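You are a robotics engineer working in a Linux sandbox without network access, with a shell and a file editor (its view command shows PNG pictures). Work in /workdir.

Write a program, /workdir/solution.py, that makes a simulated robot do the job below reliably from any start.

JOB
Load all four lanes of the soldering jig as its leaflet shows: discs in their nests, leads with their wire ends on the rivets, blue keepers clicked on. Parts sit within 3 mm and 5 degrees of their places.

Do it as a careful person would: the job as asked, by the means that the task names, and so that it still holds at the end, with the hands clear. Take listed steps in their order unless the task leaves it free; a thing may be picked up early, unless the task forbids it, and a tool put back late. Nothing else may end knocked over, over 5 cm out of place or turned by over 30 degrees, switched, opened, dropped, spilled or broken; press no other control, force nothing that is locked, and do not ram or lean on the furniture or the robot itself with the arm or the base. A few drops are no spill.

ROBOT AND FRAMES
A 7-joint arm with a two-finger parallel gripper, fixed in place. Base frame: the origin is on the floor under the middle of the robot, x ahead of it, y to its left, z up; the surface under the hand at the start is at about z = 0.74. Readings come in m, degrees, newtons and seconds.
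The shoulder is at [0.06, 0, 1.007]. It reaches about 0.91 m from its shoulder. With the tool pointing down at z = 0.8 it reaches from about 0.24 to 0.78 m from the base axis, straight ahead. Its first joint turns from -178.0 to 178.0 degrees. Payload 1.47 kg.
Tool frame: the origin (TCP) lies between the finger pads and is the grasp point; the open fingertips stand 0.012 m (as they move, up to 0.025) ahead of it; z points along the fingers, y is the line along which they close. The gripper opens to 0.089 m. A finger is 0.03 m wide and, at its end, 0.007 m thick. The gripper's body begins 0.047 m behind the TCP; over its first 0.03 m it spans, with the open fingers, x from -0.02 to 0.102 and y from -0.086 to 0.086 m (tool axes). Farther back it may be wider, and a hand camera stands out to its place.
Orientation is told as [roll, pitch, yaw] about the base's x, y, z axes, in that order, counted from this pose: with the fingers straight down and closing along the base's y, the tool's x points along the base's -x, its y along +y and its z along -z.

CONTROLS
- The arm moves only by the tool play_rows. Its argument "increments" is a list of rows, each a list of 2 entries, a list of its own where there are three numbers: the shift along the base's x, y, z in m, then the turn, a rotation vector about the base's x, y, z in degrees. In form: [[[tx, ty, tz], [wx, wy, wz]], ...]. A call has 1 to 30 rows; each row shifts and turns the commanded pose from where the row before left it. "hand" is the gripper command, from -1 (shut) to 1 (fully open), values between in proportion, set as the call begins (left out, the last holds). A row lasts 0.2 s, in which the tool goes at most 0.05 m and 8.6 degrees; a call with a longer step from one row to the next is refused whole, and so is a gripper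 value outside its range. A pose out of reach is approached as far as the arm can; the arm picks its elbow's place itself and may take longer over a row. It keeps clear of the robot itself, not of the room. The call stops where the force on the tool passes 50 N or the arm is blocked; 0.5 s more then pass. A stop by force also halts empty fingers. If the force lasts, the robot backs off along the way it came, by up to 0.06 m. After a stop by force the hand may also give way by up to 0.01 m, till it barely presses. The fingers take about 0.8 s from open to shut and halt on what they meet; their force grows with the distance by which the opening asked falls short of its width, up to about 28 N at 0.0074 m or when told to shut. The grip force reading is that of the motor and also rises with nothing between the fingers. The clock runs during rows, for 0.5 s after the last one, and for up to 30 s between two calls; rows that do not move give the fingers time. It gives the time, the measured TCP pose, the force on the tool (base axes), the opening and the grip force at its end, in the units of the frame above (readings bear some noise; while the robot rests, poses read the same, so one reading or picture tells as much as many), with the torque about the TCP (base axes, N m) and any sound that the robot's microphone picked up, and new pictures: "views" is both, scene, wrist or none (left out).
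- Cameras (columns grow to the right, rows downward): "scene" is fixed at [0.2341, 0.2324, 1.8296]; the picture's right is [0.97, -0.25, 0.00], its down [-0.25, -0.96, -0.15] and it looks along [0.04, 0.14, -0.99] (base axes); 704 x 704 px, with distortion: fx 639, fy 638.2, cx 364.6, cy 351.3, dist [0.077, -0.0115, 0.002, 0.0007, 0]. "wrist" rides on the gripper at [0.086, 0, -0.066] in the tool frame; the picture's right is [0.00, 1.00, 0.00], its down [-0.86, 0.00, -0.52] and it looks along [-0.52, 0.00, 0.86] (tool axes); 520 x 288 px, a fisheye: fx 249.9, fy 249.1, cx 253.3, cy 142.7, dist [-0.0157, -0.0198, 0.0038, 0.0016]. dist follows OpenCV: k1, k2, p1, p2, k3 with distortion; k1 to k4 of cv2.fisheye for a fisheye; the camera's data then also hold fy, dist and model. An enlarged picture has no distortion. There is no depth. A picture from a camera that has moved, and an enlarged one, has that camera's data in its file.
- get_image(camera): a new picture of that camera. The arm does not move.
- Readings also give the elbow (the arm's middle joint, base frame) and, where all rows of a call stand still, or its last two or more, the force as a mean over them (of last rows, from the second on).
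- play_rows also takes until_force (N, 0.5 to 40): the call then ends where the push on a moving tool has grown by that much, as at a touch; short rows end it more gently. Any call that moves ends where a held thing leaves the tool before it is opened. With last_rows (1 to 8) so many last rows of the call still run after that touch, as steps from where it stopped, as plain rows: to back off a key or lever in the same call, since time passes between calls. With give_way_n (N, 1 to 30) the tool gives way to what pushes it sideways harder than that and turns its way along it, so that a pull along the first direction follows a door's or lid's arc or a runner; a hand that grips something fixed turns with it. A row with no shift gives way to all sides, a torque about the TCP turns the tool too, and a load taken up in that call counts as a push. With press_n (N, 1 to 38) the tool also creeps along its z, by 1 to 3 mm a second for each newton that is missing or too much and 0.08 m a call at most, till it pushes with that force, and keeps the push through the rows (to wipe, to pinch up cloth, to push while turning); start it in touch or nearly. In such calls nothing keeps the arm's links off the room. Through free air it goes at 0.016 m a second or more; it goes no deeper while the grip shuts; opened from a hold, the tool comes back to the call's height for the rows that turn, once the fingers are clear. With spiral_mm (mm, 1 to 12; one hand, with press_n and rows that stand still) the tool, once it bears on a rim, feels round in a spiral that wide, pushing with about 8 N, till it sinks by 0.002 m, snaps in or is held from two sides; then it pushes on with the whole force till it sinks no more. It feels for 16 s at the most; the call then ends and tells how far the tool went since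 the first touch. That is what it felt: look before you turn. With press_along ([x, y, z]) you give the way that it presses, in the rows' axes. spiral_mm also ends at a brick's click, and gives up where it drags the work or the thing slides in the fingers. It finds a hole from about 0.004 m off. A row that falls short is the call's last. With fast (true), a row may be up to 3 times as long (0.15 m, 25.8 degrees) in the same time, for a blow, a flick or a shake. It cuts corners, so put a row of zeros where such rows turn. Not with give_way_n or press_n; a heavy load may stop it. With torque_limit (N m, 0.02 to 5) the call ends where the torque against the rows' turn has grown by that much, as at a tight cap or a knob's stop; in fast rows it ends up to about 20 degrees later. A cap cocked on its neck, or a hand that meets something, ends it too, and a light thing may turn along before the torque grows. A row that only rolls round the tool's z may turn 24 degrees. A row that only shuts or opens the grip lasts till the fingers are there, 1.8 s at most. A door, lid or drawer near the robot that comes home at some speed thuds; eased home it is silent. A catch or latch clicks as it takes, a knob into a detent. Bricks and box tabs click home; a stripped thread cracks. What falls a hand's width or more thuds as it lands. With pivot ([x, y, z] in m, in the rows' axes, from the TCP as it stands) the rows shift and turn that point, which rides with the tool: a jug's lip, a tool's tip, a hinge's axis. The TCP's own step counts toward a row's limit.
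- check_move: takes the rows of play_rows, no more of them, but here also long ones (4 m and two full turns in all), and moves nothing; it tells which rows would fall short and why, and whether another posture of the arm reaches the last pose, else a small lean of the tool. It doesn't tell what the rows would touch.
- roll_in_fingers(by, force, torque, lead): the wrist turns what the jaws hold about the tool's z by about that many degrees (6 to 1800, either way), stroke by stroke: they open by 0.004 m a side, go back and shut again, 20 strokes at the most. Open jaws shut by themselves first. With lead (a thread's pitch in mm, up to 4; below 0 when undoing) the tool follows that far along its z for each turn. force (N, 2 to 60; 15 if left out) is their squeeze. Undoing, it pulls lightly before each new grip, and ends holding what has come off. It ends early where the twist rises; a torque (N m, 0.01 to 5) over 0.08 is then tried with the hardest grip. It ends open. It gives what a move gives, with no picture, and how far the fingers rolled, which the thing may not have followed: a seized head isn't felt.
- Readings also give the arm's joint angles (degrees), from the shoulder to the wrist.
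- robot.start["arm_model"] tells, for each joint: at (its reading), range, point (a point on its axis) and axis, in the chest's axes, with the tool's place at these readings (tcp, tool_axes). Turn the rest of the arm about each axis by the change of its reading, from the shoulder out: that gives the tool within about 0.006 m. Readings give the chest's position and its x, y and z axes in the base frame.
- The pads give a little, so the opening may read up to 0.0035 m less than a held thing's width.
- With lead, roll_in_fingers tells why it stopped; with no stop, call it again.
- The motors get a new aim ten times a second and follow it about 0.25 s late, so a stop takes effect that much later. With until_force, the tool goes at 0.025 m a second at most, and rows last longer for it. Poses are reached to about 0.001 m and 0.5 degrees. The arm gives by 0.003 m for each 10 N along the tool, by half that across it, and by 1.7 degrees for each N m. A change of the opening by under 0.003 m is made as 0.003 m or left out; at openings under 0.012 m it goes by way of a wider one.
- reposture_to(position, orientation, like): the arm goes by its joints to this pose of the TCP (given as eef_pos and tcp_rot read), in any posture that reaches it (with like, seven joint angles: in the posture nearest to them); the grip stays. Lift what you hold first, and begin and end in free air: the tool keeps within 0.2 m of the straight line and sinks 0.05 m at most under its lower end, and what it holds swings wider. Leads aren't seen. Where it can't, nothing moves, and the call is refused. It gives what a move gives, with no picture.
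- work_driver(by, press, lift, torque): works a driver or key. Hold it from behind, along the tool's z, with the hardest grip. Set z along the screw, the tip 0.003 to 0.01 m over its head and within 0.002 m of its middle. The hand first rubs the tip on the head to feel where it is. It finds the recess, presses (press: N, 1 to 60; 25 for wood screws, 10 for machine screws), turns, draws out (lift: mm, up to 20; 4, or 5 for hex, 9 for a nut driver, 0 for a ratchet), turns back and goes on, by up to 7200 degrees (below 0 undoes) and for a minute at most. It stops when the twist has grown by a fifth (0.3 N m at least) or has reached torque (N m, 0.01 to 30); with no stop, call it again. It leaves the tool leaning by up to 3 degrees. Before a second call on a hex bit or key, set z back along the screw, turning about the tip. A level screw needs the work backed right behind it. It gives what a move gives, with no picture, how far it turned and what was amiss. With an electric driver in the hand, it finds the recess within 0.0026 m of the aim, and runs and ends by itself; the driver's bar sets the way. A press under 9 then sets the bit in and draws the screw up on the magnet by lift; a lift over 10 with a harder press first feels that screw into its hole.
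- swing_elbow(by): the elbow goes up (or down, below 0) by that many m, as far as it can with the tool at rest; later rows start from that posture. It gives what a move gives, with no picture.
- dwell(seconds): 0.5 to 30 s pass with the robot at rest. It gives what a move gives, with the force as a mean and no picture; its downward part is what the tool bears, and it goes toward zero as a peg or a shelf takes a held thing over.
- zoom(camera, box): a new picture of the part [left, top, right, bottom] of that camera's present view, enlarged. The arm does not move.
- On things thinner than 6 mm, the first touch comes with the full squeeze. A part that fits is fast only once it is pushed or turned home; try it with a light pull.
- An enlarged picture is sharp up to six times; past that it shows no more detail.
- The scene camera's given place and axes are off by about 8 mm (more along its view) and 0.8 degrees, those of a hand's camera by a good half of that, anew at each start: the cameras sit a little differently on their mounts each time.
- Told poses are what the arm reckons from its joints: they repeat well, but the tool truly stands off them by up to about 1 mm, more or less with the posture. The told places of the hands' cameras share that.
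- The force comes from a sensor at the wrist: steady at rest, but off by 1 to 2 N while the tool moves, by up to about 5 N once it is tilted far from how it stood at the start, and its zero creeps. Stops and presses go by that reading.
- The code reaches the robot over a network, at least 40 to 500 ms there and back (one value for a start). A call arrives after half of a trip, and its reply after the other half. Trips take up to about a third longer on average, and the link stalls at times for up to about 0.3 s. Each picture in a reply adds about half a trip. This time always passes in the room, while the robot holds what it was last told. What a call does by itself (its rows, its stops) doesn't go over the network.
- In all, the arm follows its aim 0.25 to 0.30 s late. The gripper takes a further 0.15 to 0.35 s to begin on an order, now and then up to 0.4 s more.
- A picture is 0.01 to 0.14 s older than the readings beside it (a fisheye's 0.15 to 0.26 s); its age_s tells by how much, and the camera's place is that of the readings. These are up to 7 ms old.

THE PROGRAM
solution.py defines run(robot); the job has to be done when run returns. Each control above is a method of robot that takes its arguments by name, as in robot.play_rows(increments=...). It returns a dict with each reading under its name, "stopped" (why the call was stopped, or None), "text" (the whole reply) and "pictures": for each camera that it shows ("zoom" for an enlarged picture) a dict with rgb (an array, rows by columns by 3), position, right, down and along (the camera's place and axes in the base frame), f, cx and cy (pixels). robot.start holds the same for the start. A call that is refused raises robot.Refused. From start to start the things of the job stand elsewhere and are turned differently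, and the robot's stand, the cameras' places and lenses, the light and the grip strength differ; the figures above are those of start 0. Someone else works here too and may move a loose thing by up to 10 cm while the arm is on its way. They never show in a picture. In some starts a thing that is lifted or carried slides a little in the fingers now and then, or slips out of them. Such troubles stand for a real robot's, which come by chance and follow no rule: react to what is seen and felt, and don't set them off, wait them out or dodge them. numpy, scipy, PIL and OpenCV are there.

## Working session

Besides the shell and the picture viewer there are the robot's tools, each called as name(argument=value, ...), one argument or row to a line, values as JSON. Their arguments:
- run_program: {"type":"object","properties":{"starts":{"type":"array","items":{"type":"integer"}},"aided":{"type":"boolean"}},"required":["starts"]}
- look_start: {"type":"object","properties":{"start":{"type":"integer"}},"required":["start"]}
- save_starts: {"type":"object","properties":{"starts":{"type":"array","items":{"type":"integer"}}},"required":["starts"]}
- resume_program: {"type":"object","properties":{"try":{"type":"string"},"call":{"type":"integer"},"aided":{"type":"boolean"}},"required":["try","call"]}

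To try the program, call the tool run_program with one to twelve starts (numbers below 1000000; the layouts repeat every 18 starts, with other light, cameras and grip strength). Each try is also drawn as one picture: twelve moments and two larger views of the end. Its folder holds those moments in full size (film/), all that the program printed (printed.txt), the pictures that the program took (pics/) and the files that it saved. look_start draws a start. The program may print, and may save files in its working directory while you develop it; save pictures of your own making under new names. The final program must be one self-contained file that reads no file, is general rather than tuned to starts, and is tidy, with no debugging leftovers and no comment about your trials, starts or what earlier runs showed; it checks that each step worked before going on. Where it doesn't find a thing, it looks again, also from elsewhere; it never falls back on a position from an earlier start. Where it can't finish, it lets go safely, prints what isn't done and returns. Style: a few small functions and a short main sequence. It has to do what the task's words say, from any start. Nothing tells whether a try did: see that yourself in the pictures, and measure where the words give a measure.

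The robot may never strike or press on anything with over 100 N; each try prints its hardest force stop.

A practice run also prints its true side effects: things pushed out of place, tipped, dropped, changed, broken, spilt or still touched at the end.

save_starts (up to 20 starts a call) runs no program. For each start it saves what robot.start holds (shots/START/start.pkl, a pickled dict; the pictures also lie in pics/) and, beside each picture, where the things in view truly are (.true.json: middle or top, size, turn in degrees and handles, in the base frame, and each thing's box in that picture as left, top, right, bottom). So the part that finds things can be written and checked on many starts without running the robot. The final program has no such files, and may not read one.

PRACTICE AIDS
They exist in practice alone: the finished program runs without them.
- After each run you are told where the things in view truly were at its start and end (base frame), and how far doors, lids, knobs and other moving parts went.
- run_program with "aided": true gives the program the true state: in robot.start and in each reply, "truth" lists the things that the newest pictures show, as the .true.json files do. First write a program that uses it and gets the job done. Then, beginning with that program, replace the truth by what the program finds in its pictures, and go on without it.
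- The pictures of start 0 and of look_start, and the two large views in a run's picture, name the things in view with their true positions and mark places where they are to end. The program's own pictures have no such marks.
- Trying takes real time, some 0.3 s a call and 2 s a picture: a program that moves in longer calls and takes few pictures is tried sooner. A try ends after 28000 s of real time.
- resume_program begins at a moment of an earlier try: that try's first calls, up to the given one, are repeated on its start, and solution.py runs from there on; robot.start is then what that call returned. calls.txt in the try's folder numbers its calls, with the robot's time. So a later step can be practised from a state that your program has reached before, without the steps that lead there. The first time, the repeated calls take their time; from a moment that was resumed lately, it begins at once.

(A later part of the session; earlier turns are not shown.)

```bash
cd /workdir; cat src/1_*.py src/2_*.py src/3_*.py
```

```text
"""Load the four lanes of the soldering jig: first the discs, then the leads, then the keepers.

Lengths are in millimetres, angles in degrees, and poses are 4x4 matrices in the base frame.
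Everything is found with the wrist camera by fitting solid models of the things to its pictures.
"""
from collections import Counter
from contextlib import suppress
from dataclasses import dataclass, field
from functools import cached_property, lru_cache
from itertools import accumulate, islice, product

import cv2
import numpy as np
from numpy.linalg import inv, norm
from scipy.optimize import least_squares
from scipy.spatial import ConvexHull
from scipy.spatial.transform import Rotation

RANDOM = np.random.default_rng(0)


class Trouble(Exception):
    """A step did not work out."""


# ---------------------------------------------------------------- geometry

def frame(axes, origin):
    pose = np.zeros(np.shape(axes)[:-2] + (4, 4))
    pose[..., :3, :3], pose[..., :3, 3], pose[..., 3, 3] = axes, origin, 1
    return pose


def shift(x=0.0, y=0.0, z=0.0):
    return frame(np.eye(3), (x, y, z))


def screw(turn_vector, origin=(0, 0, 0)):
    return frame(Rotation.from_rotvec(turn_vector, degrees=True).as_matrix(), origin)


def turn(axis, angle):
    return screw(np.eye(3)["xyz".index(axis)] * angle)


def turn_vector(pose):
    return Rotation.from_matrix(pose[:3, :3]).as_rotvec(degrees=True)


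def between(start, end, share):
    change = inv(start) @ end
    return start @ screw(share * turn_vector(change), share * change[:3, 3])


def apart(one, other):
    """The distance and the angle between two poses."""
    return norm((one - other)[:3, 3]), norm(turn_vector(inv(one) @ other))


def place(pose, points):
    """The points carried by a pose, or by each of a stack of poses."""
    moved = np.asarray(points) @ np.swapaxes(pose[..., :3, :3], -1, -2)
    return moved + (pose[:3, 3] if pose.ndim == 2 else pose[..., None, :3, 3])


def unit(vectors):
    return vectors / np.maximum(norm(vectors, axis=-1, keepdims=True), 1e-9)


def bearing(vector):
    return np.degrees(np.arctan2(vector[1], vector[0]))


def wrap(angle):
    return (angle + 180) % 360 - 180


def tilt(direction):
    return np.degrees(np.arctan2(norm(direction[:2]), direction[2]))


def level(pose, point=(0, 0, 0)):
    """An upright frame at a point of the pose, turned as the pose is when seen from above."""
    heading = bearing(pose[:3, 0]) if abs(pose[2, 0]) < 0.7 else bearing(pose[:3, 1]) - 90
    return shift(*place(pose, point)) @ turn("z", heading)


def upright_turn(direction):
    """The shortest turn that brings a direction to the vertical."""
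    return unit(np.cross(direction, (0, 0, 1)) + (1e-9, 0, 0)) * tilt(direction)


def spread_out(reach, step):
    """Evenly spaced values from -reach to reach, the small ones first."""
    return sorted(np.arange(-(reach // step), reach // step + 1) * step, key=abs)


def box(xs, ys, zs):
    return np.array(list(product(xs, ys, zs)), float)


def drum(x, y, rings, sides=20):
    """An upright solid of revolution through (radius, height) rings."""
    angles = np.arange(sides) * 2 * np.pi / sides
    return np.array([(x + r * np.cos(a), y + r * np.sin(a), z) for r, z in rings for a in angles])


def rod(start, end, radius, sides=8):
    along = np.subtract(end, start)
    across = unit(np.cross((0, 0, 1), along))
    pose = frame(np.c_[across, np.cross(unit(along), across), unit(along)], start)
    return place(pose, drum(0, 0, [(radius, 0), (radius, norm(along))], sides))


def mirrored(*solids):
    return [points * (1, side, 1) for points in solids for side in (1, -1)]


class Shape:
    """A union of convex solids, given as (tint, list of point sets) groups."""

    def __init__(self, *groups, grain=2.0):
        self.grain = grain
        self.hulls = [ConvexHull(points) for _, solids in groups for points in solids]
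        self.tints = np.array([tint for tint, solids in groups for _ in solids], np.float32)
        self.corners = np.vstack([hull.points for hull in self.hulls])
        self.middle = (self.corners.min(0) + self.corners.max(0)) / 2
        self.centres = np.array([(hull.min_bound + hull.max_bound) / 2 for hull in self.hulls])
        self.radii = np.array([norm(hull.max_bound - hull.min_bound) / 2 for hull in self.hulls])
        planes = [np.unique(hull.equations.round(5), axis=0) for hull in self.hulls]
        self.planes = np.array([np.resize(p, (max(map(len, planes)), 4)) for p in planes])
        edges = [(k, hull.points[np.delete(hull.simplices[a], i)], hull.equations[[a, b], :3])
                 for k, hull in enumerate(self.hulls) for (a, i), b in np.ndenumerate(hull.neighbors)
                 if a < b and hull.equations[a, :3] @ hull.equations[b, :3] < 0.9999]
        self.owners, self.ends, self.faces = map(np.array, zip(*edges))
        self.sharp = (self.faces[:, 0] * self.faces[:, 1]).sum(1) < 0.8

    @cached_property
    def cloud(self):
        """Points all over the surface, about one grain apart."""
        patches = []
        for a, b, c in np.vstack([hull.points[hull.simplices] for hull in self.hulls]):
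            u, v = np.meshgrid(*(np.linspace(0, 1, int(1.5 * norm(p - a) / self.grain) + 2) for p in (b, c)))
            patches.append((a + u[..., None] * (b - a) + v[..., None] * (c - a))[u + v <= 1])
        points = np.vstack(patches)
        _, first = np.unique(np.round(points / self.grain) @ (1e8, 1e4, 1), return_index=True)
        return np.vstack([self.corners, points[first]])

    def hides(self, points, eye, owners=None):
        """Which of the points are out of the eye's sight, the solids they lie on aside."""
        rays, offsets = unit(eye - points), self.centres - eye
        near = (offsets ** 2).sum(1) - (rays @ offsets.T) ** 2 < self.radii ** 2
        if owners is not None:
            near[np.arange(len(points)), owners] = False
        which, solid = np.nonzero(near)
        planes = self.planes[solid]
        height = np.einsum("pfc,pc->pf", planes[..., :3], points[which]) + planes[..., 3] + 0.05
        climb = np.einsum("pfc,pc->pf", planes[..., :3], rays[which])
        crossing = -height / np.where(abs(climb) < 1e-9, 1e-9, climb)
        enter = np.where(climb <= -1e-9, crossing, 0).max(1, initial=0)
        leave = np.where(climb > -1e-9, crossing, np.inf).min(1, initial=np.inf)
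        blocked = enter < np.minimum(leave, norm(eye - points[which], axis=1))
        return np.isin(np.arange(len(points)), which[blocked])

    def outline(self, eye, spacing):
        """Points on the edges that face the eye, `spacing` radians apart: (points, outward, owners, on rim)."""
        facing = np.einsum("efc,ec->ef", self.faces, eye - self.ends[:, 0]) > 0
        rim = facing[:, 0] != facing[:, 1]
        edges = np.flatnonzero(rim | facing.all(1) & self.sharp)
        across = np.cross(unit(self.ends[edges, 0] - eye), unit(self.ends[edges, 1] - eye))
        lengths = norm(across, axis=1)
        marks = np.arange(spacing / 2, lengths.sum(), spacing)
        index = np.searchsorted(lengths.cumsum(), marks)
        share = ((lengths.cumsum()[index] - marks) / lengths[index])[:, None]
        edges, across = edges[index], unit(across[index])
        points = self.ends[edges, 0] * share + self.ends[edges, 1] * (1 - share)
        outward = across * np.where((across * self.faces[edges].sum(1)).sum(1) < 0, -1, 1)[:, None]
        return points, outward, self.owners[edges], rim[edges]


# ---------------------------------------------------------------- the things

# A tint tells how a solid stands out from what is around it: in log brightness, redness, blueness, or just anyhow.
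PLAIN, BLACK, BLUE, RED = (0, 0, 0, 0), (-2, 0, 0.5, 0), (0, -0.7, 1.4, 0), (0, 2, 0, 0)
BROWN, COPPER, STEEL, GREY = (0, 3, 0, 0), (2, 2, 0, 0), (0, -1.5, 3, 0), (-1.5, -1.2, 1.4, 0)
GREEN, SHINY, SLEEVE = (-1, -1, 0, 0), (0, 0, 1.5, 2.5), (0, 0, 3, 0)

LANES = (78, 26, -26, -78)
PLATE_TOP = 10
KNOB_TOP = 20.8
RED_WIRE = ((210, 1.8, 0), (238, 5.2, 0), (256, 7.5, 0), (266.3, 8, 0)), ((0, 2.7, 0), (-8, 2.7, 0), (-17.8, 8.55, 0))


def notch(xs, inner, outer, floor, top, bevel=(2.5, 3.55)):
    """Two bevelled cheeks and the floor between them."""
    cheek = np.vstack([box(xs, (inner, outer), (8, top - bevel[1])), box(xs, (inner + bevel[0], outer), (top,))])
    return mirrored(cheek) + [box(xs, (-inner, inner), (8, floor))]


def jig_shape():
    """Origin on the table under the middle of the saddles, x towards the nests."""
    guide = np.vstack([box((13.2, 16.9), (-5, 5), (22, 26.4)), box((14.8, 16.9), (-5, 5), (28,))])
    lane = [drum(85, 0, [(17, 10), (17, 22)]), box((-227, -215), (-15, 15), (10, 26.5)),
            *(place(shift(85) @ turn("z", angle), guide) for angle in (42, -42, 138, -138)),
            *notch((98.6, 102.8), 2.85, 6.25, 22, 34.8, (1.7, 2.35)), *notch((-7, 7), 5.05, 18, 25.5, 35),
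            *notch((-182.2, -176), 5.4, 13, 25.4, 34), *notch((-192.8, -187.7), 5.4, 13, 25.4, 34),
            *mirrored(drum(0, 12.5, [(2, 35), (2, 43.9), (1, 45)], 12))]
    return Shape((BROWN, [box((-234.5, 112.6), (-111.8, 111.8), (0.2, PLATE_TOP - 0.2))]),
                 (STEEL, [points + (0, y, 0) for y in LANES for points in lane]))


def rest_shape():
    """Origin on the table under the middle, x along the leads; it has room for its ribs either way round."""
    ribs = [box((side * near, side * far), (-82, 82), (8, 28)) for side in (1, -1) for near, far in ((48, 58), (102, 115))]
    return Shape((BROWN, [box((-117.5, 117.5), (-85, 85), (0, 8))]), (PLAIN, ribs))


def disc_shape():
    """Origin in the middle of the underside, x towards the T."""
    stem = shift(13.6, 0, 6.4) @ turn("y", 20.4)
    return Shape((BLACK, [drum(0, 0, [(9.3, 0), (12.8, 4), (12.8, 6)])]),
                 (COPPER, mirrored(*(drum(x, y, [(1.85, 6), (1.85, 6.6)], 8) for x, y in ((-0.8, 8), (-5.7, 5.6))),
                                   drum(-0.7, 5.85, [(2.3, -0.1), (2.3, 0)], 8))),
                 ((1, 0, 0, 0), [box((5.7, 13.6), (-2.35, 2.35), (6, 6.76))]),
                 (SHINY, [place(stem, box((-0.38, 0.38), (-2.35, 2.35), (0, 12.2))),
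                              place(stem, box((-0.38, 0.38), (-14, 14), (12.2, 15.5)))]))


def lead_shape():
    """Origin in the grommet, x towards the wire ends, the red wire at +y."""
    def wire(*points):
        return [rod(a, b, 1.35) for a, b in zip(points, points[1:])]

    red = wire(*RED_WIRE[0]) + wire(*RED_WIRE[1])
    green = wire((210, 0.4, 1.6), (238, -2.9, 0), (261.4, -5.8, 0)) + wire((0, 0, 0), (-17.8, 0, 0))
    grommet = place(turn("y", 90), drum(0, 0, [(8.9, -2.25), (10.1, -0.9), (10.1, 0.9), (8.9, 2.25)]))
    return Shape((GREY, [rod((10, 0, 0), (210.4, 0, 0), 4.5, 16), rod((0, 0, 0), (10, 0, 0), 4.9, 16)]),
                 (BLACK, [grommet]), (RED, red), (GREEN, green + [points * (1, -1, 1) for points in red]),
                 (SLEEVE, [rod((-17.8, y, 0), (-44.9, y, 0), 3.2, 12) for y in (-8.55, 0, 8.55)]))


def keeper_shape():
    """Origin in the middle of the underside, z towards the knob, the holes along y."""
    return Shape((BLUE, [box((-6.9, 6.9), (-17.9, 17.9), (0.1, 8.9)), box((-6.75, 6.75), (-7.8, 7.8), (8.9, KNOB_TOP))]),
                 (PLAIN, mirrored(drum(0, 12.5, [(2.4, 0), (2.4, 9)], 12))))


def fingertip(opening):
    """How far the fingertips stand ahead of the TCP."""
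    return np.sqrt(55 ** 2 - (opening / 2 - 9) ** 2) - 30


@lru_cache(maxsize=None)
def fingers(opening):
    half, tip = opening / 2, fingertip(opening)
    links = np.vstack([box((-15, 15), (half + 2, half + 17), (tip - 37,)),
                       box((-18, 18), (5, 56 + 0.35 * opening), (-50,))])
    return Shape((PLAIN, mirrored(box((-15, 15), (half, half + 7), (tip - 40, tip)), links,
                                  box((-7.5, 7.5), (half + 7, half + 13), (tip - 40, tip - 12)))), grain=4)


# The gripper's body, the box on its back, the camera and the wrist, all a little oversize.
HAND = Shape((PLAIN, [box((-39, 39), (-56, 56), (-150, -45)), box((-60, -33), (-30, 30), (-132, -84)),
                      box((39, 115), (-25, 25), (-115, -53)), drum(0, 0, [(52, -150), (52, -300)], 12)]), grain=10)
JIG, REST = jig_shape(), rest_shape()
COLUMN = Shape((PLAIN, [drum(0, 0, [(95, 0), (95, 350)])]), grain=3)
# The leaflet is a tent, here with room to spare; its origin is the middle of its front foot, x away from the reader.
LEAFLET = Shape((PLAIN, [np.vstack([box((-2, 200), (-222, 222), (0,)), box((84, 110), (-222, 222), (280,))])]), grain=3)


# ---------------------------------------------------------------- fitting models to pictures

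def camera_pose(picture):
    axes = Rotation.from_matrix(np.c_[picture["right"], picture["down"], picture["along"]]).as_matrix()
    return frame(axes, 1000 * np.array(picture["position"]))


def sample(image, pixels):
    return cv2.remap(image, pixels.astype(np.float32), None, cv2.INTER_LINEAR, borderMode=cv2.BORDER_REPLICATE)


class View:
    """An enlarged wrist picture, with the pose of its camera and the (shape, pose) pairs that stand in the way."""

    def __init__(self, picture, tool, mount, opening):
        self.tool, self.camera = tool, tool @ mount
        self.focal, self.centre = picture["f"], np.array([picture["cx"], picture["cy"]])
        self.covers = [(fingers(round(opening)), tool)]
        rgb = cv2.GaussianBlur(picture["rgb"].astype(np.float32), (0, 0), 1.0)
        red, green, blue = cv2.split(np.log(rgb + 6))
        self.colour = cv2.merge([(red + green + blue) / 3, red - green, blue - green])
        self.tone = np.sqrt(rgb / 255)

    @property
    def eye(self):
        return self.camera[:3, 3]

    def project(self, points):
        local = (points - self.eye) @ self.camera[:3, :3]
        return local[..., :2] / np.maximum(local[..., 2:], 1) * self.focal + self.centre

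    def shows(self, points, covers=()):
        pixels = self.project(points)
        shown = ((pixels > 3) & (pixels < len(self.tone) - 4)).all(1)
        for shape, pose in (*self.covers, *covers):
            shown[shown] = ~shape.hides(place(inv(pose), points[shown]), place(inv(pose), self.eye))
        return shown

    def outline(self, shape, pose, count):
        """Roughly `count` points on those of the shape's edges that are in sight: (points, outward, tints)."""
        eye = place(inv(pose), self.eye)
        span = min(norm(np.ptp(shape.corners, axis=0)) / norm(eye - shape.middle), len(self.tone) / self.focal)
        points, outward, owners, rim = shape.outline(eye, 8 * span / count)
        keep = self.shows(place(pose, points))
        keep[keep] = ~shape.hides(points[keep], eye, owners[keep])
        return place(pose, points[keep]), outward[keep] @ pose[:3, :3].T, (shape.tints[owners] * rim[:, None])[keep]

    def contrast(self, shape, poses):
        """How well the colours step across the outline at each of its points, for each of a stack of like poses."""
        points, outward, tints = self.outline(shape, poses[0], 200)
        points, outward, tints = (values[tints.any(1)] for values in (points, outward, tints))
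        if len(points) == 0:
            return np.zeros((len(poses), 0))
        step = self.project(points + outward) - self.project(points)
        step += 1.2 * unit(step)
        pixels = self.project(place(poses @ inv(poses[0]), points))
        change = sample(self.colour, pixels - 0.5 * step) - sample(self.colour, pixels + step)
        return np.clip(np.einsum("npc,pc->np", np.dstack([change, norm(change, axis=2)]), tints), -0.5, 1)

    def edges(self, points, outward, reach):
        """For each point the way out to the likeliest edge within `reach`, its strength, and pixels per mm."""
        pixels = self.project(points)
        step = self.project(points + outward) - pixels
        scale = norm(step, axis=1)
        width = int(np.clip(reach * np.median(scale), 2, 25))
        offsets = np.arange(-width - 2, width + 3)
        profile = sample(self.tone, pixels[:, None] + offsets[:, None] * unit(step)[:, None])
        slope = norm(profile[:, 2:] - profile[:, :-2], axis=2)
        trio, offsets = np.stack([slope[:, :-2], slope[:, 1:-1], slope[:, 2:]]), offsets[2:-2]
        merit = (trio.argmax(0) == 1) * np.sqrt(trio[1]) * np.exp(-1.5 * (offsets / width) ** 2)
        before, peak, after = trio[:, np.arange(len(points)), merit.argmax(1)]
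        fraction = np.clip(0.5 * (before - after) / np.minimum(before - 2 * peak + after, -1e-6), -0.5, 0.5)
        strength = np.clip((peak - 0.02) / 0.06, 0, 1) * merit.any(1)
        return (offsets[merit.argmax(1)] + fraction) / scale, strength, scale


def likeness(shape, views, pose):
    """How much the views look like the shape at this pose: about 0 for not at all, up to 1."""
    steps = np.concatenate([view.contrast(shape, pose[None])[0] for view in views])
    return steps.sum() / max(len(steps), 20)


def search(shape, views, spot, posture, doubt, count, lowest):
    """Try the shape in a posture at frames around an upright one; gives the best score, its frame and the posture.

    `doubt` tells how far off the frame may be: three turns and three shifts; what rises or sinks does so along
    the first view's line of sight.
    """
    sight = place(inv(spot), views[0].eye)
    trials = RANDOM.normal(size=(count, 6)) * doubt
    trials[0] = 0
    trials[:, 5] = np.maximum(trials[:, 5], lowest - spot[2, 3])
    trials[:, 2:5] += np.c_[-trials[:, 1] * sight[1], trials[:, 5:] * sight[:2]] / sight[2]
    spots = spot @ screw(trials[:, :3], trials[:, 3:])
    scores = sum(view.contrast(shape, spots @ posture).sum(1) for view in views)
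    return scores.max(), spots[scores.argmax()], posture


def refine(shape, views, guess, doubt, reaches=(2.5, 2, 1.5, 1, 0.7, 0.7)):
    """Pull the shape's edges onto those in the views; `doubt` holds three turns and three shifts, as in `level`."""
    origin = level(guess, shape.middle)
    change, pose, prior = np.zeros(6), guess, np.diag(1 / (np.square(doubt) + 1e-8))
    for reach in reaches:
        found = []
        for view in views:
            points, outward, _ = view.outline(shape, pose, 600)
            if len(points) > 10:
                lever, normal = place(inv(origin), points), outward @ origin[:3, :3]
                found.append((np.c_[np.radians(np.cross(lever, normal)), normal], *view.edges(points, outward, reach)))
        if not found:
            break
        slopes, misses, strength, scale = map(np.concatenate, zip(*found))
        step = np.zeros(6)
        for _ in range(5):
            left = (misses - slopes @ step) / np.maximum(reach / 3, 0.6 / scale)
            weights = strength / (1 + left ** 2) ** 1.5 * np.minimum(scale, 5) ** 2 * 200 / len(misses)
            step = np.linalg.solve(slopes.T * weights @ slopes + prior, slopes.T * weights @ misses - prior @ change)
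        change += step
        pose = origin @ screw(change[:3], change[3:]) @ inv(origin) @ guess
    return pose


def fit(shape, views, spot, doubt, postures=(np.eye(4),), lowest=0):
    """The pose that explains the views best, out of the postures around an upright frame, down to a lowest height."""
    best = [(0, spot, posture) for posture in postures]
    for spread, kept in ((1, 8), (0.7, 4), (0.4, 2), (0.2, 1)):
        count, reach = max(2000 // len(best), 150), spread * np.array(doubt)
        found = [search(shape, views, near, posture, reach, count, lowest) for _, near, posture in best]
        best = sorted(found, key=lambda entry: -entry[0])[:max(kept, kept * len(postures) // 160)]
    return refine(shape, views, best[0][1] @ best[0][2], doubt)


# ---------------------------------------------------------------- the table from above

class Chart:
    """The table top from above, as layers of brightness and of kinds of colour."""
    CELL, SIZE = 2, 560

    def __init__(self, views, origin, covers=()):
        self.origin, self.shares = origin, []
        steps = (np.arange(self.SIZE) - self.SIZE // 2) * self.CELL
        self.points = place(origin, np.dstack([*np.meshgrid(steps, steps), np.zeros((self.SIZE, self.SIZE))]))
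        colour, seen = np.zeros((self.SIZE, self.SIZE, 3), np.float32), np.zeros((self.SIZE, self.SIZE), bool)
        for view in views:
            shown = np.uint8(view.shows(self.points.reshape(-1, 3), covers)).reshape(seen.shape)
            fresh = (cv2.erode(shown, np.ones((11, 11))) > 0) & ~seen
            colour[fresh] = sample(view.colour, view.project(self.points))[fresh]
            seen |= fresh
            self.shares.append((view.eye, fresh))
        central = colour[seen & (norm(self.points - origin[:3, 3], axis=2) < 260)]
        counts, reds, blues = np.histogram2d(*central[:, 1:].T, bins=100, range=[(-1, 1), (-1, 1)])
        row, column = np.unravel_index(cv2.GaussianBlur(counts, (0, 0), 1).argmax(), counts.shape)
        light, red, blue = cv2.split(colour - np.float32([central[:, 0].mean(), reds[row] + 0.01, blues[column] + 0.01]))
        table = seen & (abs(red) < 0.055) & (abs(blue) < 0.09) & (light > -0.3)
        broad = cv2.morphologyEx(np.uint8(table), cv2.MORPH_OPEN, np.ones((15, 15)))
        _, patches, sizes, _ = cv2.connectedComponentsWithStats(broad)
        broad *= sizes[patches, cv2.CC_STAT_AREA] > 1500
        self.top = seen & (cv2.fillConvexPoly(broad, cv2.convexHull(cv2.findNonZero(broad)), 1) > 0)
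        plain = cv2.morphologyEx(light + (2 * red - blue) / 3, cv2.MORPH_OPEN, np.ones((5, 5)))  # reds without glints
        layers = dict(light=light, plain=plain, table=table, other=~table, red=np.clip(red - 0.3, 0, 0.5),
                      brown=(red > 0.2) & (blue > -0.6), grey=(blue > 0.09) & (abs(red - 0.03) < 0.17),
                      blue=(blue > 0.45) & (blue + red > 0.1) & (red < 0))
        self.layers = {name: np.float32(layer * self.top) for name, layer in layers.items()}

    def cells(self, points):
        return np.int32(np.round(place(inv(self.origin), points)[..., :2] / self.CELL) + self.SIZE // 2)

    def erase(self, shape, pose, names=("other", "red", "brown", "grey", "blue")):
        """Blank out what a thing covers."""
        for eye, share in self.shares:
            kept = np.ones(share.shape, np.uint8)
            for rays in (place(pose, hull.points) - eye for hull in shape.hulls):
                outline = cv2.convexHull(self.cells(eye + rays * (self.origin[2, 3] - eye[2]) / rays[:, 2:]))
                cv2.polylines(cv2.fillConvexPoly(kept, outline, 0), [outline], True, 0, 3)
            for name in names:
                self.layers[name] *= kept | ~share

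    def find(self, template, step, count=1, length=0):
        """The best places of a template, which scores above 0 by the layers' means over rectangles."""
        middle, size = (self.SIZE // 2,) * 2, (self.SIZE,) * 2
        best, angles = np.zeros(size, np.float32), np.zeros(size)
        for angle in range(0, 360, step):
            warp = cv2.getRotationMatrix2D(middle, angle, 1)
            turned = lru_cache(lambda name: cv2.warpAffine(self.layers[name], warp, size))

            def mean(name, x, y, long, wide):
                blurred = cv2.blur(turned(name), (long // self.CELL | 1, wide // self.CELL | 1))
                return np.roll(blurred, (-round(y / self.CELL), -round(x / self.CELL)), (0, 1))

            score = cv2.warpAffine(template(mean), warp, size, flags=cv2.INTER_LINEAR | cv2.WARP_INVERSE_MAP)
            angles[score > best] = angle
            best = np.maximum(best, score)
        found = []
        while len(found) < count and best.max() > 0:
            cell = np.unravel_index(best.argmax(), size)
            found.append(frame(self.origin[:3, :3], self.points[cell]) @ turn("z", angles[cell]))
            ends = self.cells(place(found[-1], [(-length, 0, 0), (length, 0, 0)]))
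            cv2.line(best, *ends.tolist(), 0, (20 if length else 40) // self.CELL)
        return found


def plate_score(mean, x, long, wide):
    """A brown rectangle with no brown just outside it."""
    outside = sum(mean("brown", x + side * (long + 10) / 2, 0, 8, wide) + mean("brown", x, side * (wide + 10) / 2, long, 8)
                  for side in (1, -1))
    return mean("brown", x, 0, long, wide) - outside / 8


def jig_score(mean):
    steel = mean("grey", 87, 0, 24, 180) + mean("grey", 0, 0, 12, 190) + mean("grey", -221, 0, 10, 180)
    return plate_score(mean, -61, 347, 224) + steel / 3 - 0.85


def rest_score(mean):
    return plate_score(mean, 0, 235, 170) - 0.45


def leaflet_score(mean):
    ends = mean("table", 0, 235, 20, 30) + mean("table", 0, -235, 20, 30)
    return np.minimum(mean("grey", 7, 0, 10, 420), mean("table", -9, 0, 10, 420) + 0.2) + ends / 6 - 0.9


def lead_score(mean):
    """A grey line with the sleeves at one end and the red wire at the other, about the middle of the sheath."""
    line = mean("grey", 0, 0, 200, 4) - np.maximum(mean("grey", 0, 12, 200, 4), mean("grey", 0, -12, 200, 4))
    ends = mean("grey", -138, 0, 24, 20) - mean("grey", 140, 0, 40, 20) + 4 * mean("red", 140, 0, 40, 20)
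    return np.minimum(line, 0.4 - 2 * mean("light", 0, 0, 200, 4)) + np.minimum(ends, 1) / 4 - 0.5


def disc_score(mean):
    """A grey spot that is darker than what is around it, or any spot with bare table around it."""
    around = [(19, 0), (-19, 0), (0, 19), (0, -19)]
    darker = np.median([mean("plain", x, y, 6, 6) for x, y in around], axis=0) - mean("plain", 0, 0, 18, 18)
    apart = mean("other", 0, 0, 18, 18) - np.median([mean("other", x, y, 6, 6) for x, y in around], axis=0)
    return np.maximum(np.minimum(darker, 2 * mean("grey", 0, 0, 18, 18)) - 0.2, 2 * apart - 1.2)


def keeper_score(mean):
    return mean("blue", 0, 0, 18, 18) - 0.5 * mean("blue", 0, 0, 60, 60) - 0.35
```

```bash
cd /workdir; cat src/4_*.py src/5_*.py
```

```text
# ---------------------------------------------------------------- the arm

DOWN = turn("x", 180)  # the tool pointing down, its camera towards +x
FULL_OPENING = 89


class Chain:
    """The arm's joints."""

    def __init__(self, start):
        model = start["arm_model"]
        chest = frame(np.transpose(start["chest axes"]), 1000 * np.array(start["chest position"]))
        self.zero, self.limits = np.array(model["at"]), np.array(model["range"], float)
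        self.limits[[3, 4, 6]] = (42, 176), (-90, 90), (-165, 165)
        self.points = place(chest, 1000 * np.array(model["point"]))
        self.axes = unit(model["axis"] @ chest[:3, :3].T)
        axes = Rotation.from_matrix(np.transpose(model["tool_axes"])).as_matrix()
        self.tool = chest @ frame(axes, 1000 * np.array(model["tcp"]))
        self.foot = shift(*self.points[0, :2])

    def forward(self, joints):
        """The tool's pose, and how it shifts and turns with each degree of each joint."""
        spins = Rotation.from_rotvec(self.axes * (joints - self.zero)[:, None], degrees=True).as_matrix()
        links = np.array(list(accumulate((frame(s, p - s @ p) for s, p in zip(spins, self.points)), np.matmul)))
        tool, axes = links[-1] @ self.tool, np.einsum("jab,jb->ja", links[:, :3, :3], self.axes)
        levers = tool[:3, 3] - place(links, self.points[:, None])[:, 0]
        return tool, np.c_[np.radians(np.cross(axes, levers)), axes].T

    def solve(self, pose, joints=None, slack=0):
        """Joint angles for a pose, near the given ones or else comfortable with the elbow up; None if there are none."""
        limits = self.limits + (slack, -slack)
        azimuth, *_, twist = self.polar(pose)
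        weights, free = np.repeat([1, 5], 3), joints is not None
        forearm = place(pose, (0, 0, -300)) - self.points[1]
        if not free and forearm[2] < 50 and norm(forearm[:2]) < 260:
            return None
        joints = joints if free else np.array([azimuth, 15, 0, 85, 0, 60, -twist])
        for _ in range(25):
            tool, slopes = self.forward(joints)
            miss = weights * np.r_[(pose - tool)[:3, 3], turn_vector(pose @ inv(tool))]
            if norm(miss) < 0.5:
                return joints if free or abs(joints[2]) < 30 - slack else None
            slopes = weights[:, None] * slopes * (joints[:, None] != limits).all(1)
            step = slopes.T @ np.linalg.solve(slopes @ slopes.T + 0.02 * np.eye(6), miss)
            joints = joints + step * min(1, 25 / abs(step).max())
            joints = joints if free else np.clip(joints, *limits.T)
        return None

    def sweep(self, first, last):
        """The tool's poses as the joints go evenly from the first angles to the last."""
        return [self.forward(joints)[0] for joints in np.linspace(first, last, int(norm(last - first) / 7) + 2)[1:]]

    def polar(self, pose):
        """A pose as azimuth, radius, height, two angles of lean, and twist about the tool's axis."""
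        position = pose[:3, 3] - self.foot[:3, 3]
        turned = turn("z", -bearing(position)) @ pose @ DOWN
        lean = -upright_turn(turned[:3, 2])
        twist = bearing((screw(-lean) @ turned)[:3, 0])
        return np.array([bearing(position), norm(position[:2]), position[2], *lean[:2], twist])

    def unpolar(self, values):
        azimuth, radius, height, *lean, twist = values
        return self.foot @ turn("z", azimuth) @ screw((*lean, 0), (radius, 0, height)) @ turn("z", twist) @ DOWN


class Arm:
    """The robot with its gripper and wrist camera; `load` is the part in the fingers, and `hold` its pose there."""

    def __init__(self, robot):
        self.robot, self.reading, self.chain = robot, robot.start, Chain(robot.start)
        self.aim, self.load, self.hold = self.pose, None, None
        self.lens = robot.start["pictures"]["wrist"]
        self.mount = self.told_mount = inv(self.pose) @ camera_pose(self.lens)

    @property
    def pose(self):
        axes = Rotation.from_euler("xyz", self.reading["tcp_rot"], degrees=True).as_matrix()
        return frame(axes, 1000 * np.array(self.reading["eef_pos"])) @ turn("y", 180)

    @property
    def opening(self):
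        return 1000 * self.reading["width"]

    def arrived(self, aim, reading, feeling=False):
        """Take in the reply to a move; tells whether the tool got to its aim. Only a move that feels may be stopped."""
        self.reading = reading
        there = not reading["stopped"] and max(apart(aim, self.pose)) < 3.5
        self.aim = between(aim, self.pose, 0.5) if there else self.pose
        if self.load and self.opening < 5:
            lost, self.load = self.load, None
            raise Trouble(f"the {lost.kind.name} slipped out of the fingers")
        if reading["stopped"] and not feeling:
            raise Trouble(f"the arm was stopped ({reading['stopped']})")
        return there

    def follow(self, poses, step=45, **options):
        """Go straight from pose to pose, `step` at most in a row; a repeated pose is a short rest."""
        way = []
        for start, end in zip([self.aim, *poses], poses):
            count = int(max(np.divide(apart(start, end), (step, 8)))) + 1
            way += [between(start, end, (k + 1) / count) for k in range(count)]
        feeling = "until_force" in options or "press_n" in options
        for stretch in (way[first:first + 30] for first in range(0, len(way), 30)):
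            rows = [[((end - start)[:3, 3] / 1000).tolist(), turn_vector(end @ inv(start)).tolist()]
                    for start, end in zip([self.aim, *stretch], stretch)]
            if not self.arrived(stretch[-1], self.robot.play_rows(increments=rows, **options), feeling):
                return False
        return True

    def go(self, poses, step=45):
        if not self.follow(poses, step):
            raise Trouble("the arm fell short of its aim")

    def wait(self, count=1, **options):
        self.follow([self.aim] * count, **options)

    def grip(self, opening):
        self.wait(hand=float(np.clip(2 * opening / FULL_OPENING - 1, -1, 1)))

    def reposture(self, pose):
        """Go by the joints to a pose, in a comfortable posture; tells whether the tool got there."""
        angles = Rotation.from_matrix((pose @ turn("y", 180))[:3, :3]).as_euler("xyz", degrees=True)
        try:
            reading = self.robot.reposture_to(position=(pose[:3, 3] / 1000).tolist(), orientation=angles.tolist(),
                                              like=self.chain.solve(pose).tolist())
        except self.robot.Refused:
            return False
        return self.arrived(pose, reading)

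    def facing(self, target, axes, distance, below=0):
        """The pose with these axes in which the camera sees the target so far away, so many degrees below its axis."""
        sight = place(self.mount @ turn("x", -below), (0, 0, distance))
        return shift(*target) @ axes @ shift(*-sight)

    def zoom(self, left, top, side):
        picture = self.robot.zoom(camera="wrist", box=[left, top, left + side, top + side])["pictures"]["zoom"]
        return View(picture, camera_pose(picture) @ inv(self.told_mount), self.mount, self.opening)

    def look(self, points):
        """An enlarged picture that takes in the points, as far as the camera can."""
        local, size = place(inv(self.pose @ self.mount), points), np.array(self.lens["rgb"].shape[1::-1])
        angles = np.arctan2(norm(local[:, :2], axis=1), local[:, 2])[:, None]
        pixels = np.clip(self.lens["f"] * angles * unit(local[:, :2]) + (self.lens["cx"], self.lens["cy"]), 0, size)
        side = int(np.clip(np.ptp(pixels, axis=0).max(), 90, size[1]))
        corner = np.clip((pixels.min(0) + pixels.max(0) - side) / 2, 0, size - side)
        return self.zoom(*corner.astype(int).tolist(), side)

    def body(self):
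        """Points all over the hand and what it holds, in the tool's frame."""
        held = [place(self.hold, self.load.kind.shape.cloud[::4])] if self.load else []
        return np.vstack([HAND.cloud, fingers(round(self.opening)).cloud, *held])

    def route(self, goal, terrain):
        """A free way up, across and down to the goal, as legs of poses: a low one, or else one drawn in or higher."""
        chain, body, ends = self.chain, self.body(), (self.aim, goal)

        def raised(pose, height):
            return shift(z=max(terrain.table + height - place(pose, body)[:, 2].min(), 0)) @ pose

        if chain.solve(goal) is None:
            return None
        for height, radius in product((64, 85, 120, 200, 320), (2000, 560, 490, 420)):
            polars = [chain.polar(raised(pose, height)) for pose in ends]
            high = [raised(pose, min(height, 100) if polar[1] > radius else height) for pose, polar in zip(ends, polars)]
            corners = [chain.unpolar([a, radius, *rest]) for a, r, *rest in polars if r > radius] + high[1:]
            joints = [chain.solve(high[0], np.array(self.reading["joint angles"])), *map(chain.solve, corners)]
            if all(angles is not None for angles in joints):
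                legs = [chain.sweep(a, b)[:-1] + [corner] for a, b, corner in zip(joints, joints[1:], corners)]
                if all(terrain.gap(place(pose, body)) > 2 for leg in legs for pose in leg):
                    return [high[:1], *legs]
        return None

    def travel(self, goal, terrain, gently=False):
        """Go to the goal by the joints, which keeps the posture comfortable, or gently by rows where they get there."""
        legs = self.route(goal, terrain)
        if not legs:
            raise Trouble("there is no free way for the arm")
        if gently:
            if not self.follow(legs[0] + sum(legs, []) + legs[-1][-1:] + [goal] * 3):
                self.travel(goal, terrain)
            return
        if max(apart(self.aim, legs[0][0])) > 1:
            self.follow(legs[0])
        for leg in legs[1:]:
            if not self.reposture(leg[-1]):
                self.go(leg)
        self.go([goal] * 3)


# ---------------------------------------------------------------- the kinds of part

FIT_FOR_LANES = 2.1  # dearer grasps serve only to move a part aside
ROLL = 24  # how far an upturned lead is rolled to bring it back over


@dataclass(eq=False)
class Grasp:
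    pose: np.ndarray  # of the tool, in the part's frame
    width: float
    cost: float


@dataclass(eq=False)
class Kind:
    name: str
    shape: Shape
    template: tuple  # the arguments with which the chart finds it
    heart: tuple  # the point that the template marks
    focus: tuple  # the point to look at from close by
    clear: float  # a likeness that other things do not reach
    usual: tuple  # how far its pose may be off the template's, and the ways it usually lies
    tumbled: tuple  # the same after a fall
    slide: tuple  # how far it may have slid in the fingers
    steady: tuple  # how far it may seem to be off in the fingers if it has not slid
    stances: list  # the ways it can be set down, the best first
    tipping: float  # let go at this tilt off a stance, it falls into that stance
    seats: list  # its poses in a lane
    tolerance: float  # how far off its seat it may seem to be
    leeway: tuple  # from where to where its seat is felt for, along and across the lane
    catch: float  # from how far off the seat takes it in
    grasps: list


@dataclass(eq=False)
class Part:
    kind: Kind
    pose: np.ndarray
    lane: float = None  # set once it is known to sit there
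    tries: int = 0

    @property
    def points(self):
        return place(self.pose, self.kind.shape.cloud)

    def matches(self, other):
        return self.kind is other.kind and norm(place(self.pose - other.pose, self.kind.heart)) < 12


def grasps(pinch, width, depths, leans=(0,), rolls=(0,), offset=0, cost=0, sides=(0, 180)):
    """Grasps that close along the pinch's y axis and lean towards its x axis, with the camera on either side.

    The fingertips reach past the pinch by one of the depths; the first of each choice is the best.
    """
    return [Grasp(pinch @ turn("y", -lean) @ turn("x", roll) @ DOWN @ shift(-offset, 0, depth - fingertip(width))
                  @ turn("z", side), width,
                  cost + min(abs(lean - leans[0]) / 20 + abs(roll) / 5, 3) + side / 150 + (depths[0] - depth) / 4)
            for depth, lean, roll, side in product(depths, leans, rolls, sides)]


def all_round(shape, pinch, width, depths, step, offsets):
    """Grasps from any side of the pinch's y axis, in which the fingers meet no wider piece of the part."""
    def shuts(grasp):
        x, y, z = place(inv(grasp.pose), shape.cloud).T
        return not ((abs(x) < 16) & (abs(y) > width / 2 + 0.6) & (z < fingertip(width) + 1)).any()

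    return [grasp for lean, offset in product(range(0, 360, step), offsets)
            for grasp in grasps(pinch, width, depths, [lean], offset=offset, cost=3 + abs(offset) / 20) if shuts(grasp)]


def turns(axis, step, stop=360):
    return [turn(axis, angle) for angle in range(0, stop, step)]


def any_way_up(count=40):
    """Postures that are evenly spread over all there are."""
    ups = [turn("z", 137.5 * k)[:3, 0] * np.sqrt(1 - z * z) + (0, 0, z) for k, z in enumerate(np.linspace(1, -1, count))]
    return [heading @ screw(upright_turn(up)) for heading, up in product(turns("z", 30), ups)]


def disc_kind():
    shape, bar, rim = disc_shape(), shift(18.4, 0, 19.3), shift(z=5)
    holds = all_round(shape, rim, 25.6, [3, 2], 8, spread_out(12, 4)) + all_round(shape, bar, 28, [2.5], 15, (0, 11, -11))
    for heading in turns("z", 20, 180)[1:]:
        holds += all_round(shape, rim @ heading, 25.6, [2.5], 20, (0, 11, -11))
    for offset, cost in ((-3, 0), (9, 2.2)):
        holds += grasps(bar, 28, [4.5], [27 + lean for lean in spread_out(180, 13)], spread_out(22, 11), offset, cost)
    return Kind("disc", shape, template=(disc_score, 45, 16), heart=(0, 0, 4), focus=(6, 0, 8), clear=0.5,
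                usual=((2, 2, 7, 2.5, 2.5, 8), turns("z", 20)), tumbled=((9, 9, 9, 2, 2, 6), any_way_up()),
                slide=(2, 4, 1, 1.5, 0.7, 1.5), steady=(0, 0, 1, 1, 1, 1),
                stances=[np.eye(4), turn("y", -154.6)], tipping=72, seats=[shift(85, 0, 22)],
                tolerance=2.2, leeway=((-3.2, -2.5), (1.8, 2.5)), catch=1.5, grasps=holds)


def lead_kind():
    holds = grasps(shift(-24), 23.5, [4.5, 3], [0], spread_out(28, 14), cost=2.5)
    for x in (80, 65, 95, 50, 110, 125, 35, 140, 160, 25, 195):
        cost = abs(x - 78) / 40
        holds += grasps(shift(x), 9.2, [4.5, 3], [0], spread_out(180, 14), cost=cost)
        for end, roll in product((0, 180), spread_out(180, 14)):
            pinch = shift(x) @ turn("x", roll) @ turn("z", end)
            holds += grasps(pinch, 9.2, [3.5, 2], [15, 28], offset=-11, cost=cost + 1.5 + min(abs(roll) / 5, 3))
    for end in (0, 180):
        holds += grasps(shift(-24) @ turn("z", end), 23.5, [3.5, 2], [15, 28], spread_out(14, 14), -11, 4)
    tumbles = [end @ turn("y", pitch) @ roll for end, pitch, roll in product(turns("z", 180), (-7, 0, 7), turns("x", 30))]
    return Kind("lead", lead_shape(), template=(lead_score, 2, 7, 200), heart=(105, 0, 0), focus=(40, 0, 0), clear=0.36,
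                usual=((0, 4, 0.8, 7, 2, 12), [np.eye(4)]), tumbled=((10, 3, 1, 6, 2, 9), tumbles),
                slide=(0, 2, 0.4, 0, 0.5, 0.4), steady=(0, 0, 1, 0, 1, 0),
                stances=[turn("y", 1.5) @ roll for roll in turns("x", 180)], tipping=60, seats=[shift(-185, 0, 30)],
                tolerance=2.5, leeway=((-5, 0), (5, 0)), catch=0.9, grasps=holds)


def keeper_kind():
    shape, lying, holds = keeper_shape(), turn("y", 90), []
    for end in turns("z", 180):
        holds += grasps(shift(z=16) @ end, 15.8, [4.5], [0, 15, 28], offset=7, sides=[0])
        for offset, cost in ((-12, 0), (-14, 0.4)):
            holds += grasps(shift(z=15) @ end @ lying @ turn("z", 180), 15.8, [5.3, 4], offset=offset, cost=cost)
    for pinch, width, depths in ((shift(z=15), 15.8, [4.5]), (shift(z=4.5), 35.8, [2.5, 0]),
                                 (shift(z=10) @ turn("z", 90), 13.8, [3, -3]),
                                 (shift(z=10.4) @ turn("x", 90), 20.8, [2.5, -1])):
        holds += all_round(shape, pinch, width, depths, 15, spread_out(12, 6))
    usual = [heading @ inv(lying) for heading in turns("z", 20)] + turns("z", 20, 180)
    return Kind("keeper", shape, template=(keeper_score, 360, 6), heart=(0, 0, 8), focus=(0, 0, 8), clear=0.38,
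                usual=((2, 2, 7, 2.5, 2.5, 8), usual), tumbled=((9, 9, 9, 2, 2, 6), any_way_up()),
                slide=(1, 3, 1, 1.5, 0.7, 1.5), steady=(0, 0, 1, 1, 1, 1),
                stances=[np.eye(4), lying, inv(lying), *(turn("x", angle) for angle in (180, 130, -130))], tipping=28,
                seats=[shift(z=35) @ end for end in turns("z", 180)],
                tolerance=3.5, leeway=((-1.5, -1.5), (1.5, 1.5)), catch=1.4, grasps=holds)


KINDS = DISC, LEAD, KEEPER = disc_kind(), lead_kind(), keeper_kind()


def lowered(kind, pose, height):
    """The pose raised or lowered until the part touches this height."""
    return shift(z=height - place(pose, kind.shape.corners)[:, 2].min()) @ pose


def righted(kind, pose, stance):
    """The pose turned about the part's heart into a stance."""
    heart = shift(*place(pose, kind.heart))
    return heart @ screw(upright_turn(pose[:3, :3] @ stance[2, :3])) @ inv(heart) @ pose


def redness(views, pose):
    """How red the views are along the red wire of a lead at this pose."""
    points = place(pose, np.vstack([np.linspace(a, b, 8) for wire in RED_WIRE for a, b in zip(wire, wire[1:])]))
    reds = [sample(view.colour, view.project(points)[None])[0, view.shows(points), 1] for view in views]
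    return np.concatenate([[0], *reds]).mean()


def locate(kind, views, spot, table, expected=None):
    """The likeliest pose of a part near an upright frame, and its likeness; one that is expected may lie any way up."""
    def merit(candidate):
        return likeness(kind.shape, views, candidate)

    def sought(near, doubt, postures):
        return fit(kind.shape, views, near, doubt, np.array(postures) @ shift(*np.negative(kind.heart)), table + 1)

    pose = sought(spot, *kind.usual)
    if expected is not None:
        pose = max(refine(kind.shape, views, expected, kind.usual[0]), pose, key=merit)
        for share in (1, 0, 1):
            if merit(pose) < 0.68:
                other = sought(between(spot, level(pose, kind.heart), share), *kind.tumbled)
                pose = other if merit(other) > merit(pose) + 0.05 else pose
    flat = lowered(kind, righted(kind, pose, max(kind.stances, key=lambda stance: stance[2] @ pose[2])), table)
    flat = shift(z=PLATE_TOP if (pose - flat)[2, 3] > PLATE_TOP / 2 else 0) @ flat
    if abs(place(flat - pose, kind.shape.corners)).max() < 5:
        pose = refine(kind.shape, views, flat, (0, 0, 3, 2, 2, 0), (1.5, 1, 0.7))
    if kind is LEAD:
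        pose = max(pose, pose @ turn("x", 180), key=lambda either: redness(views, either) + 0.02 * either[2, 2])
    return pose, merit(pose)
```

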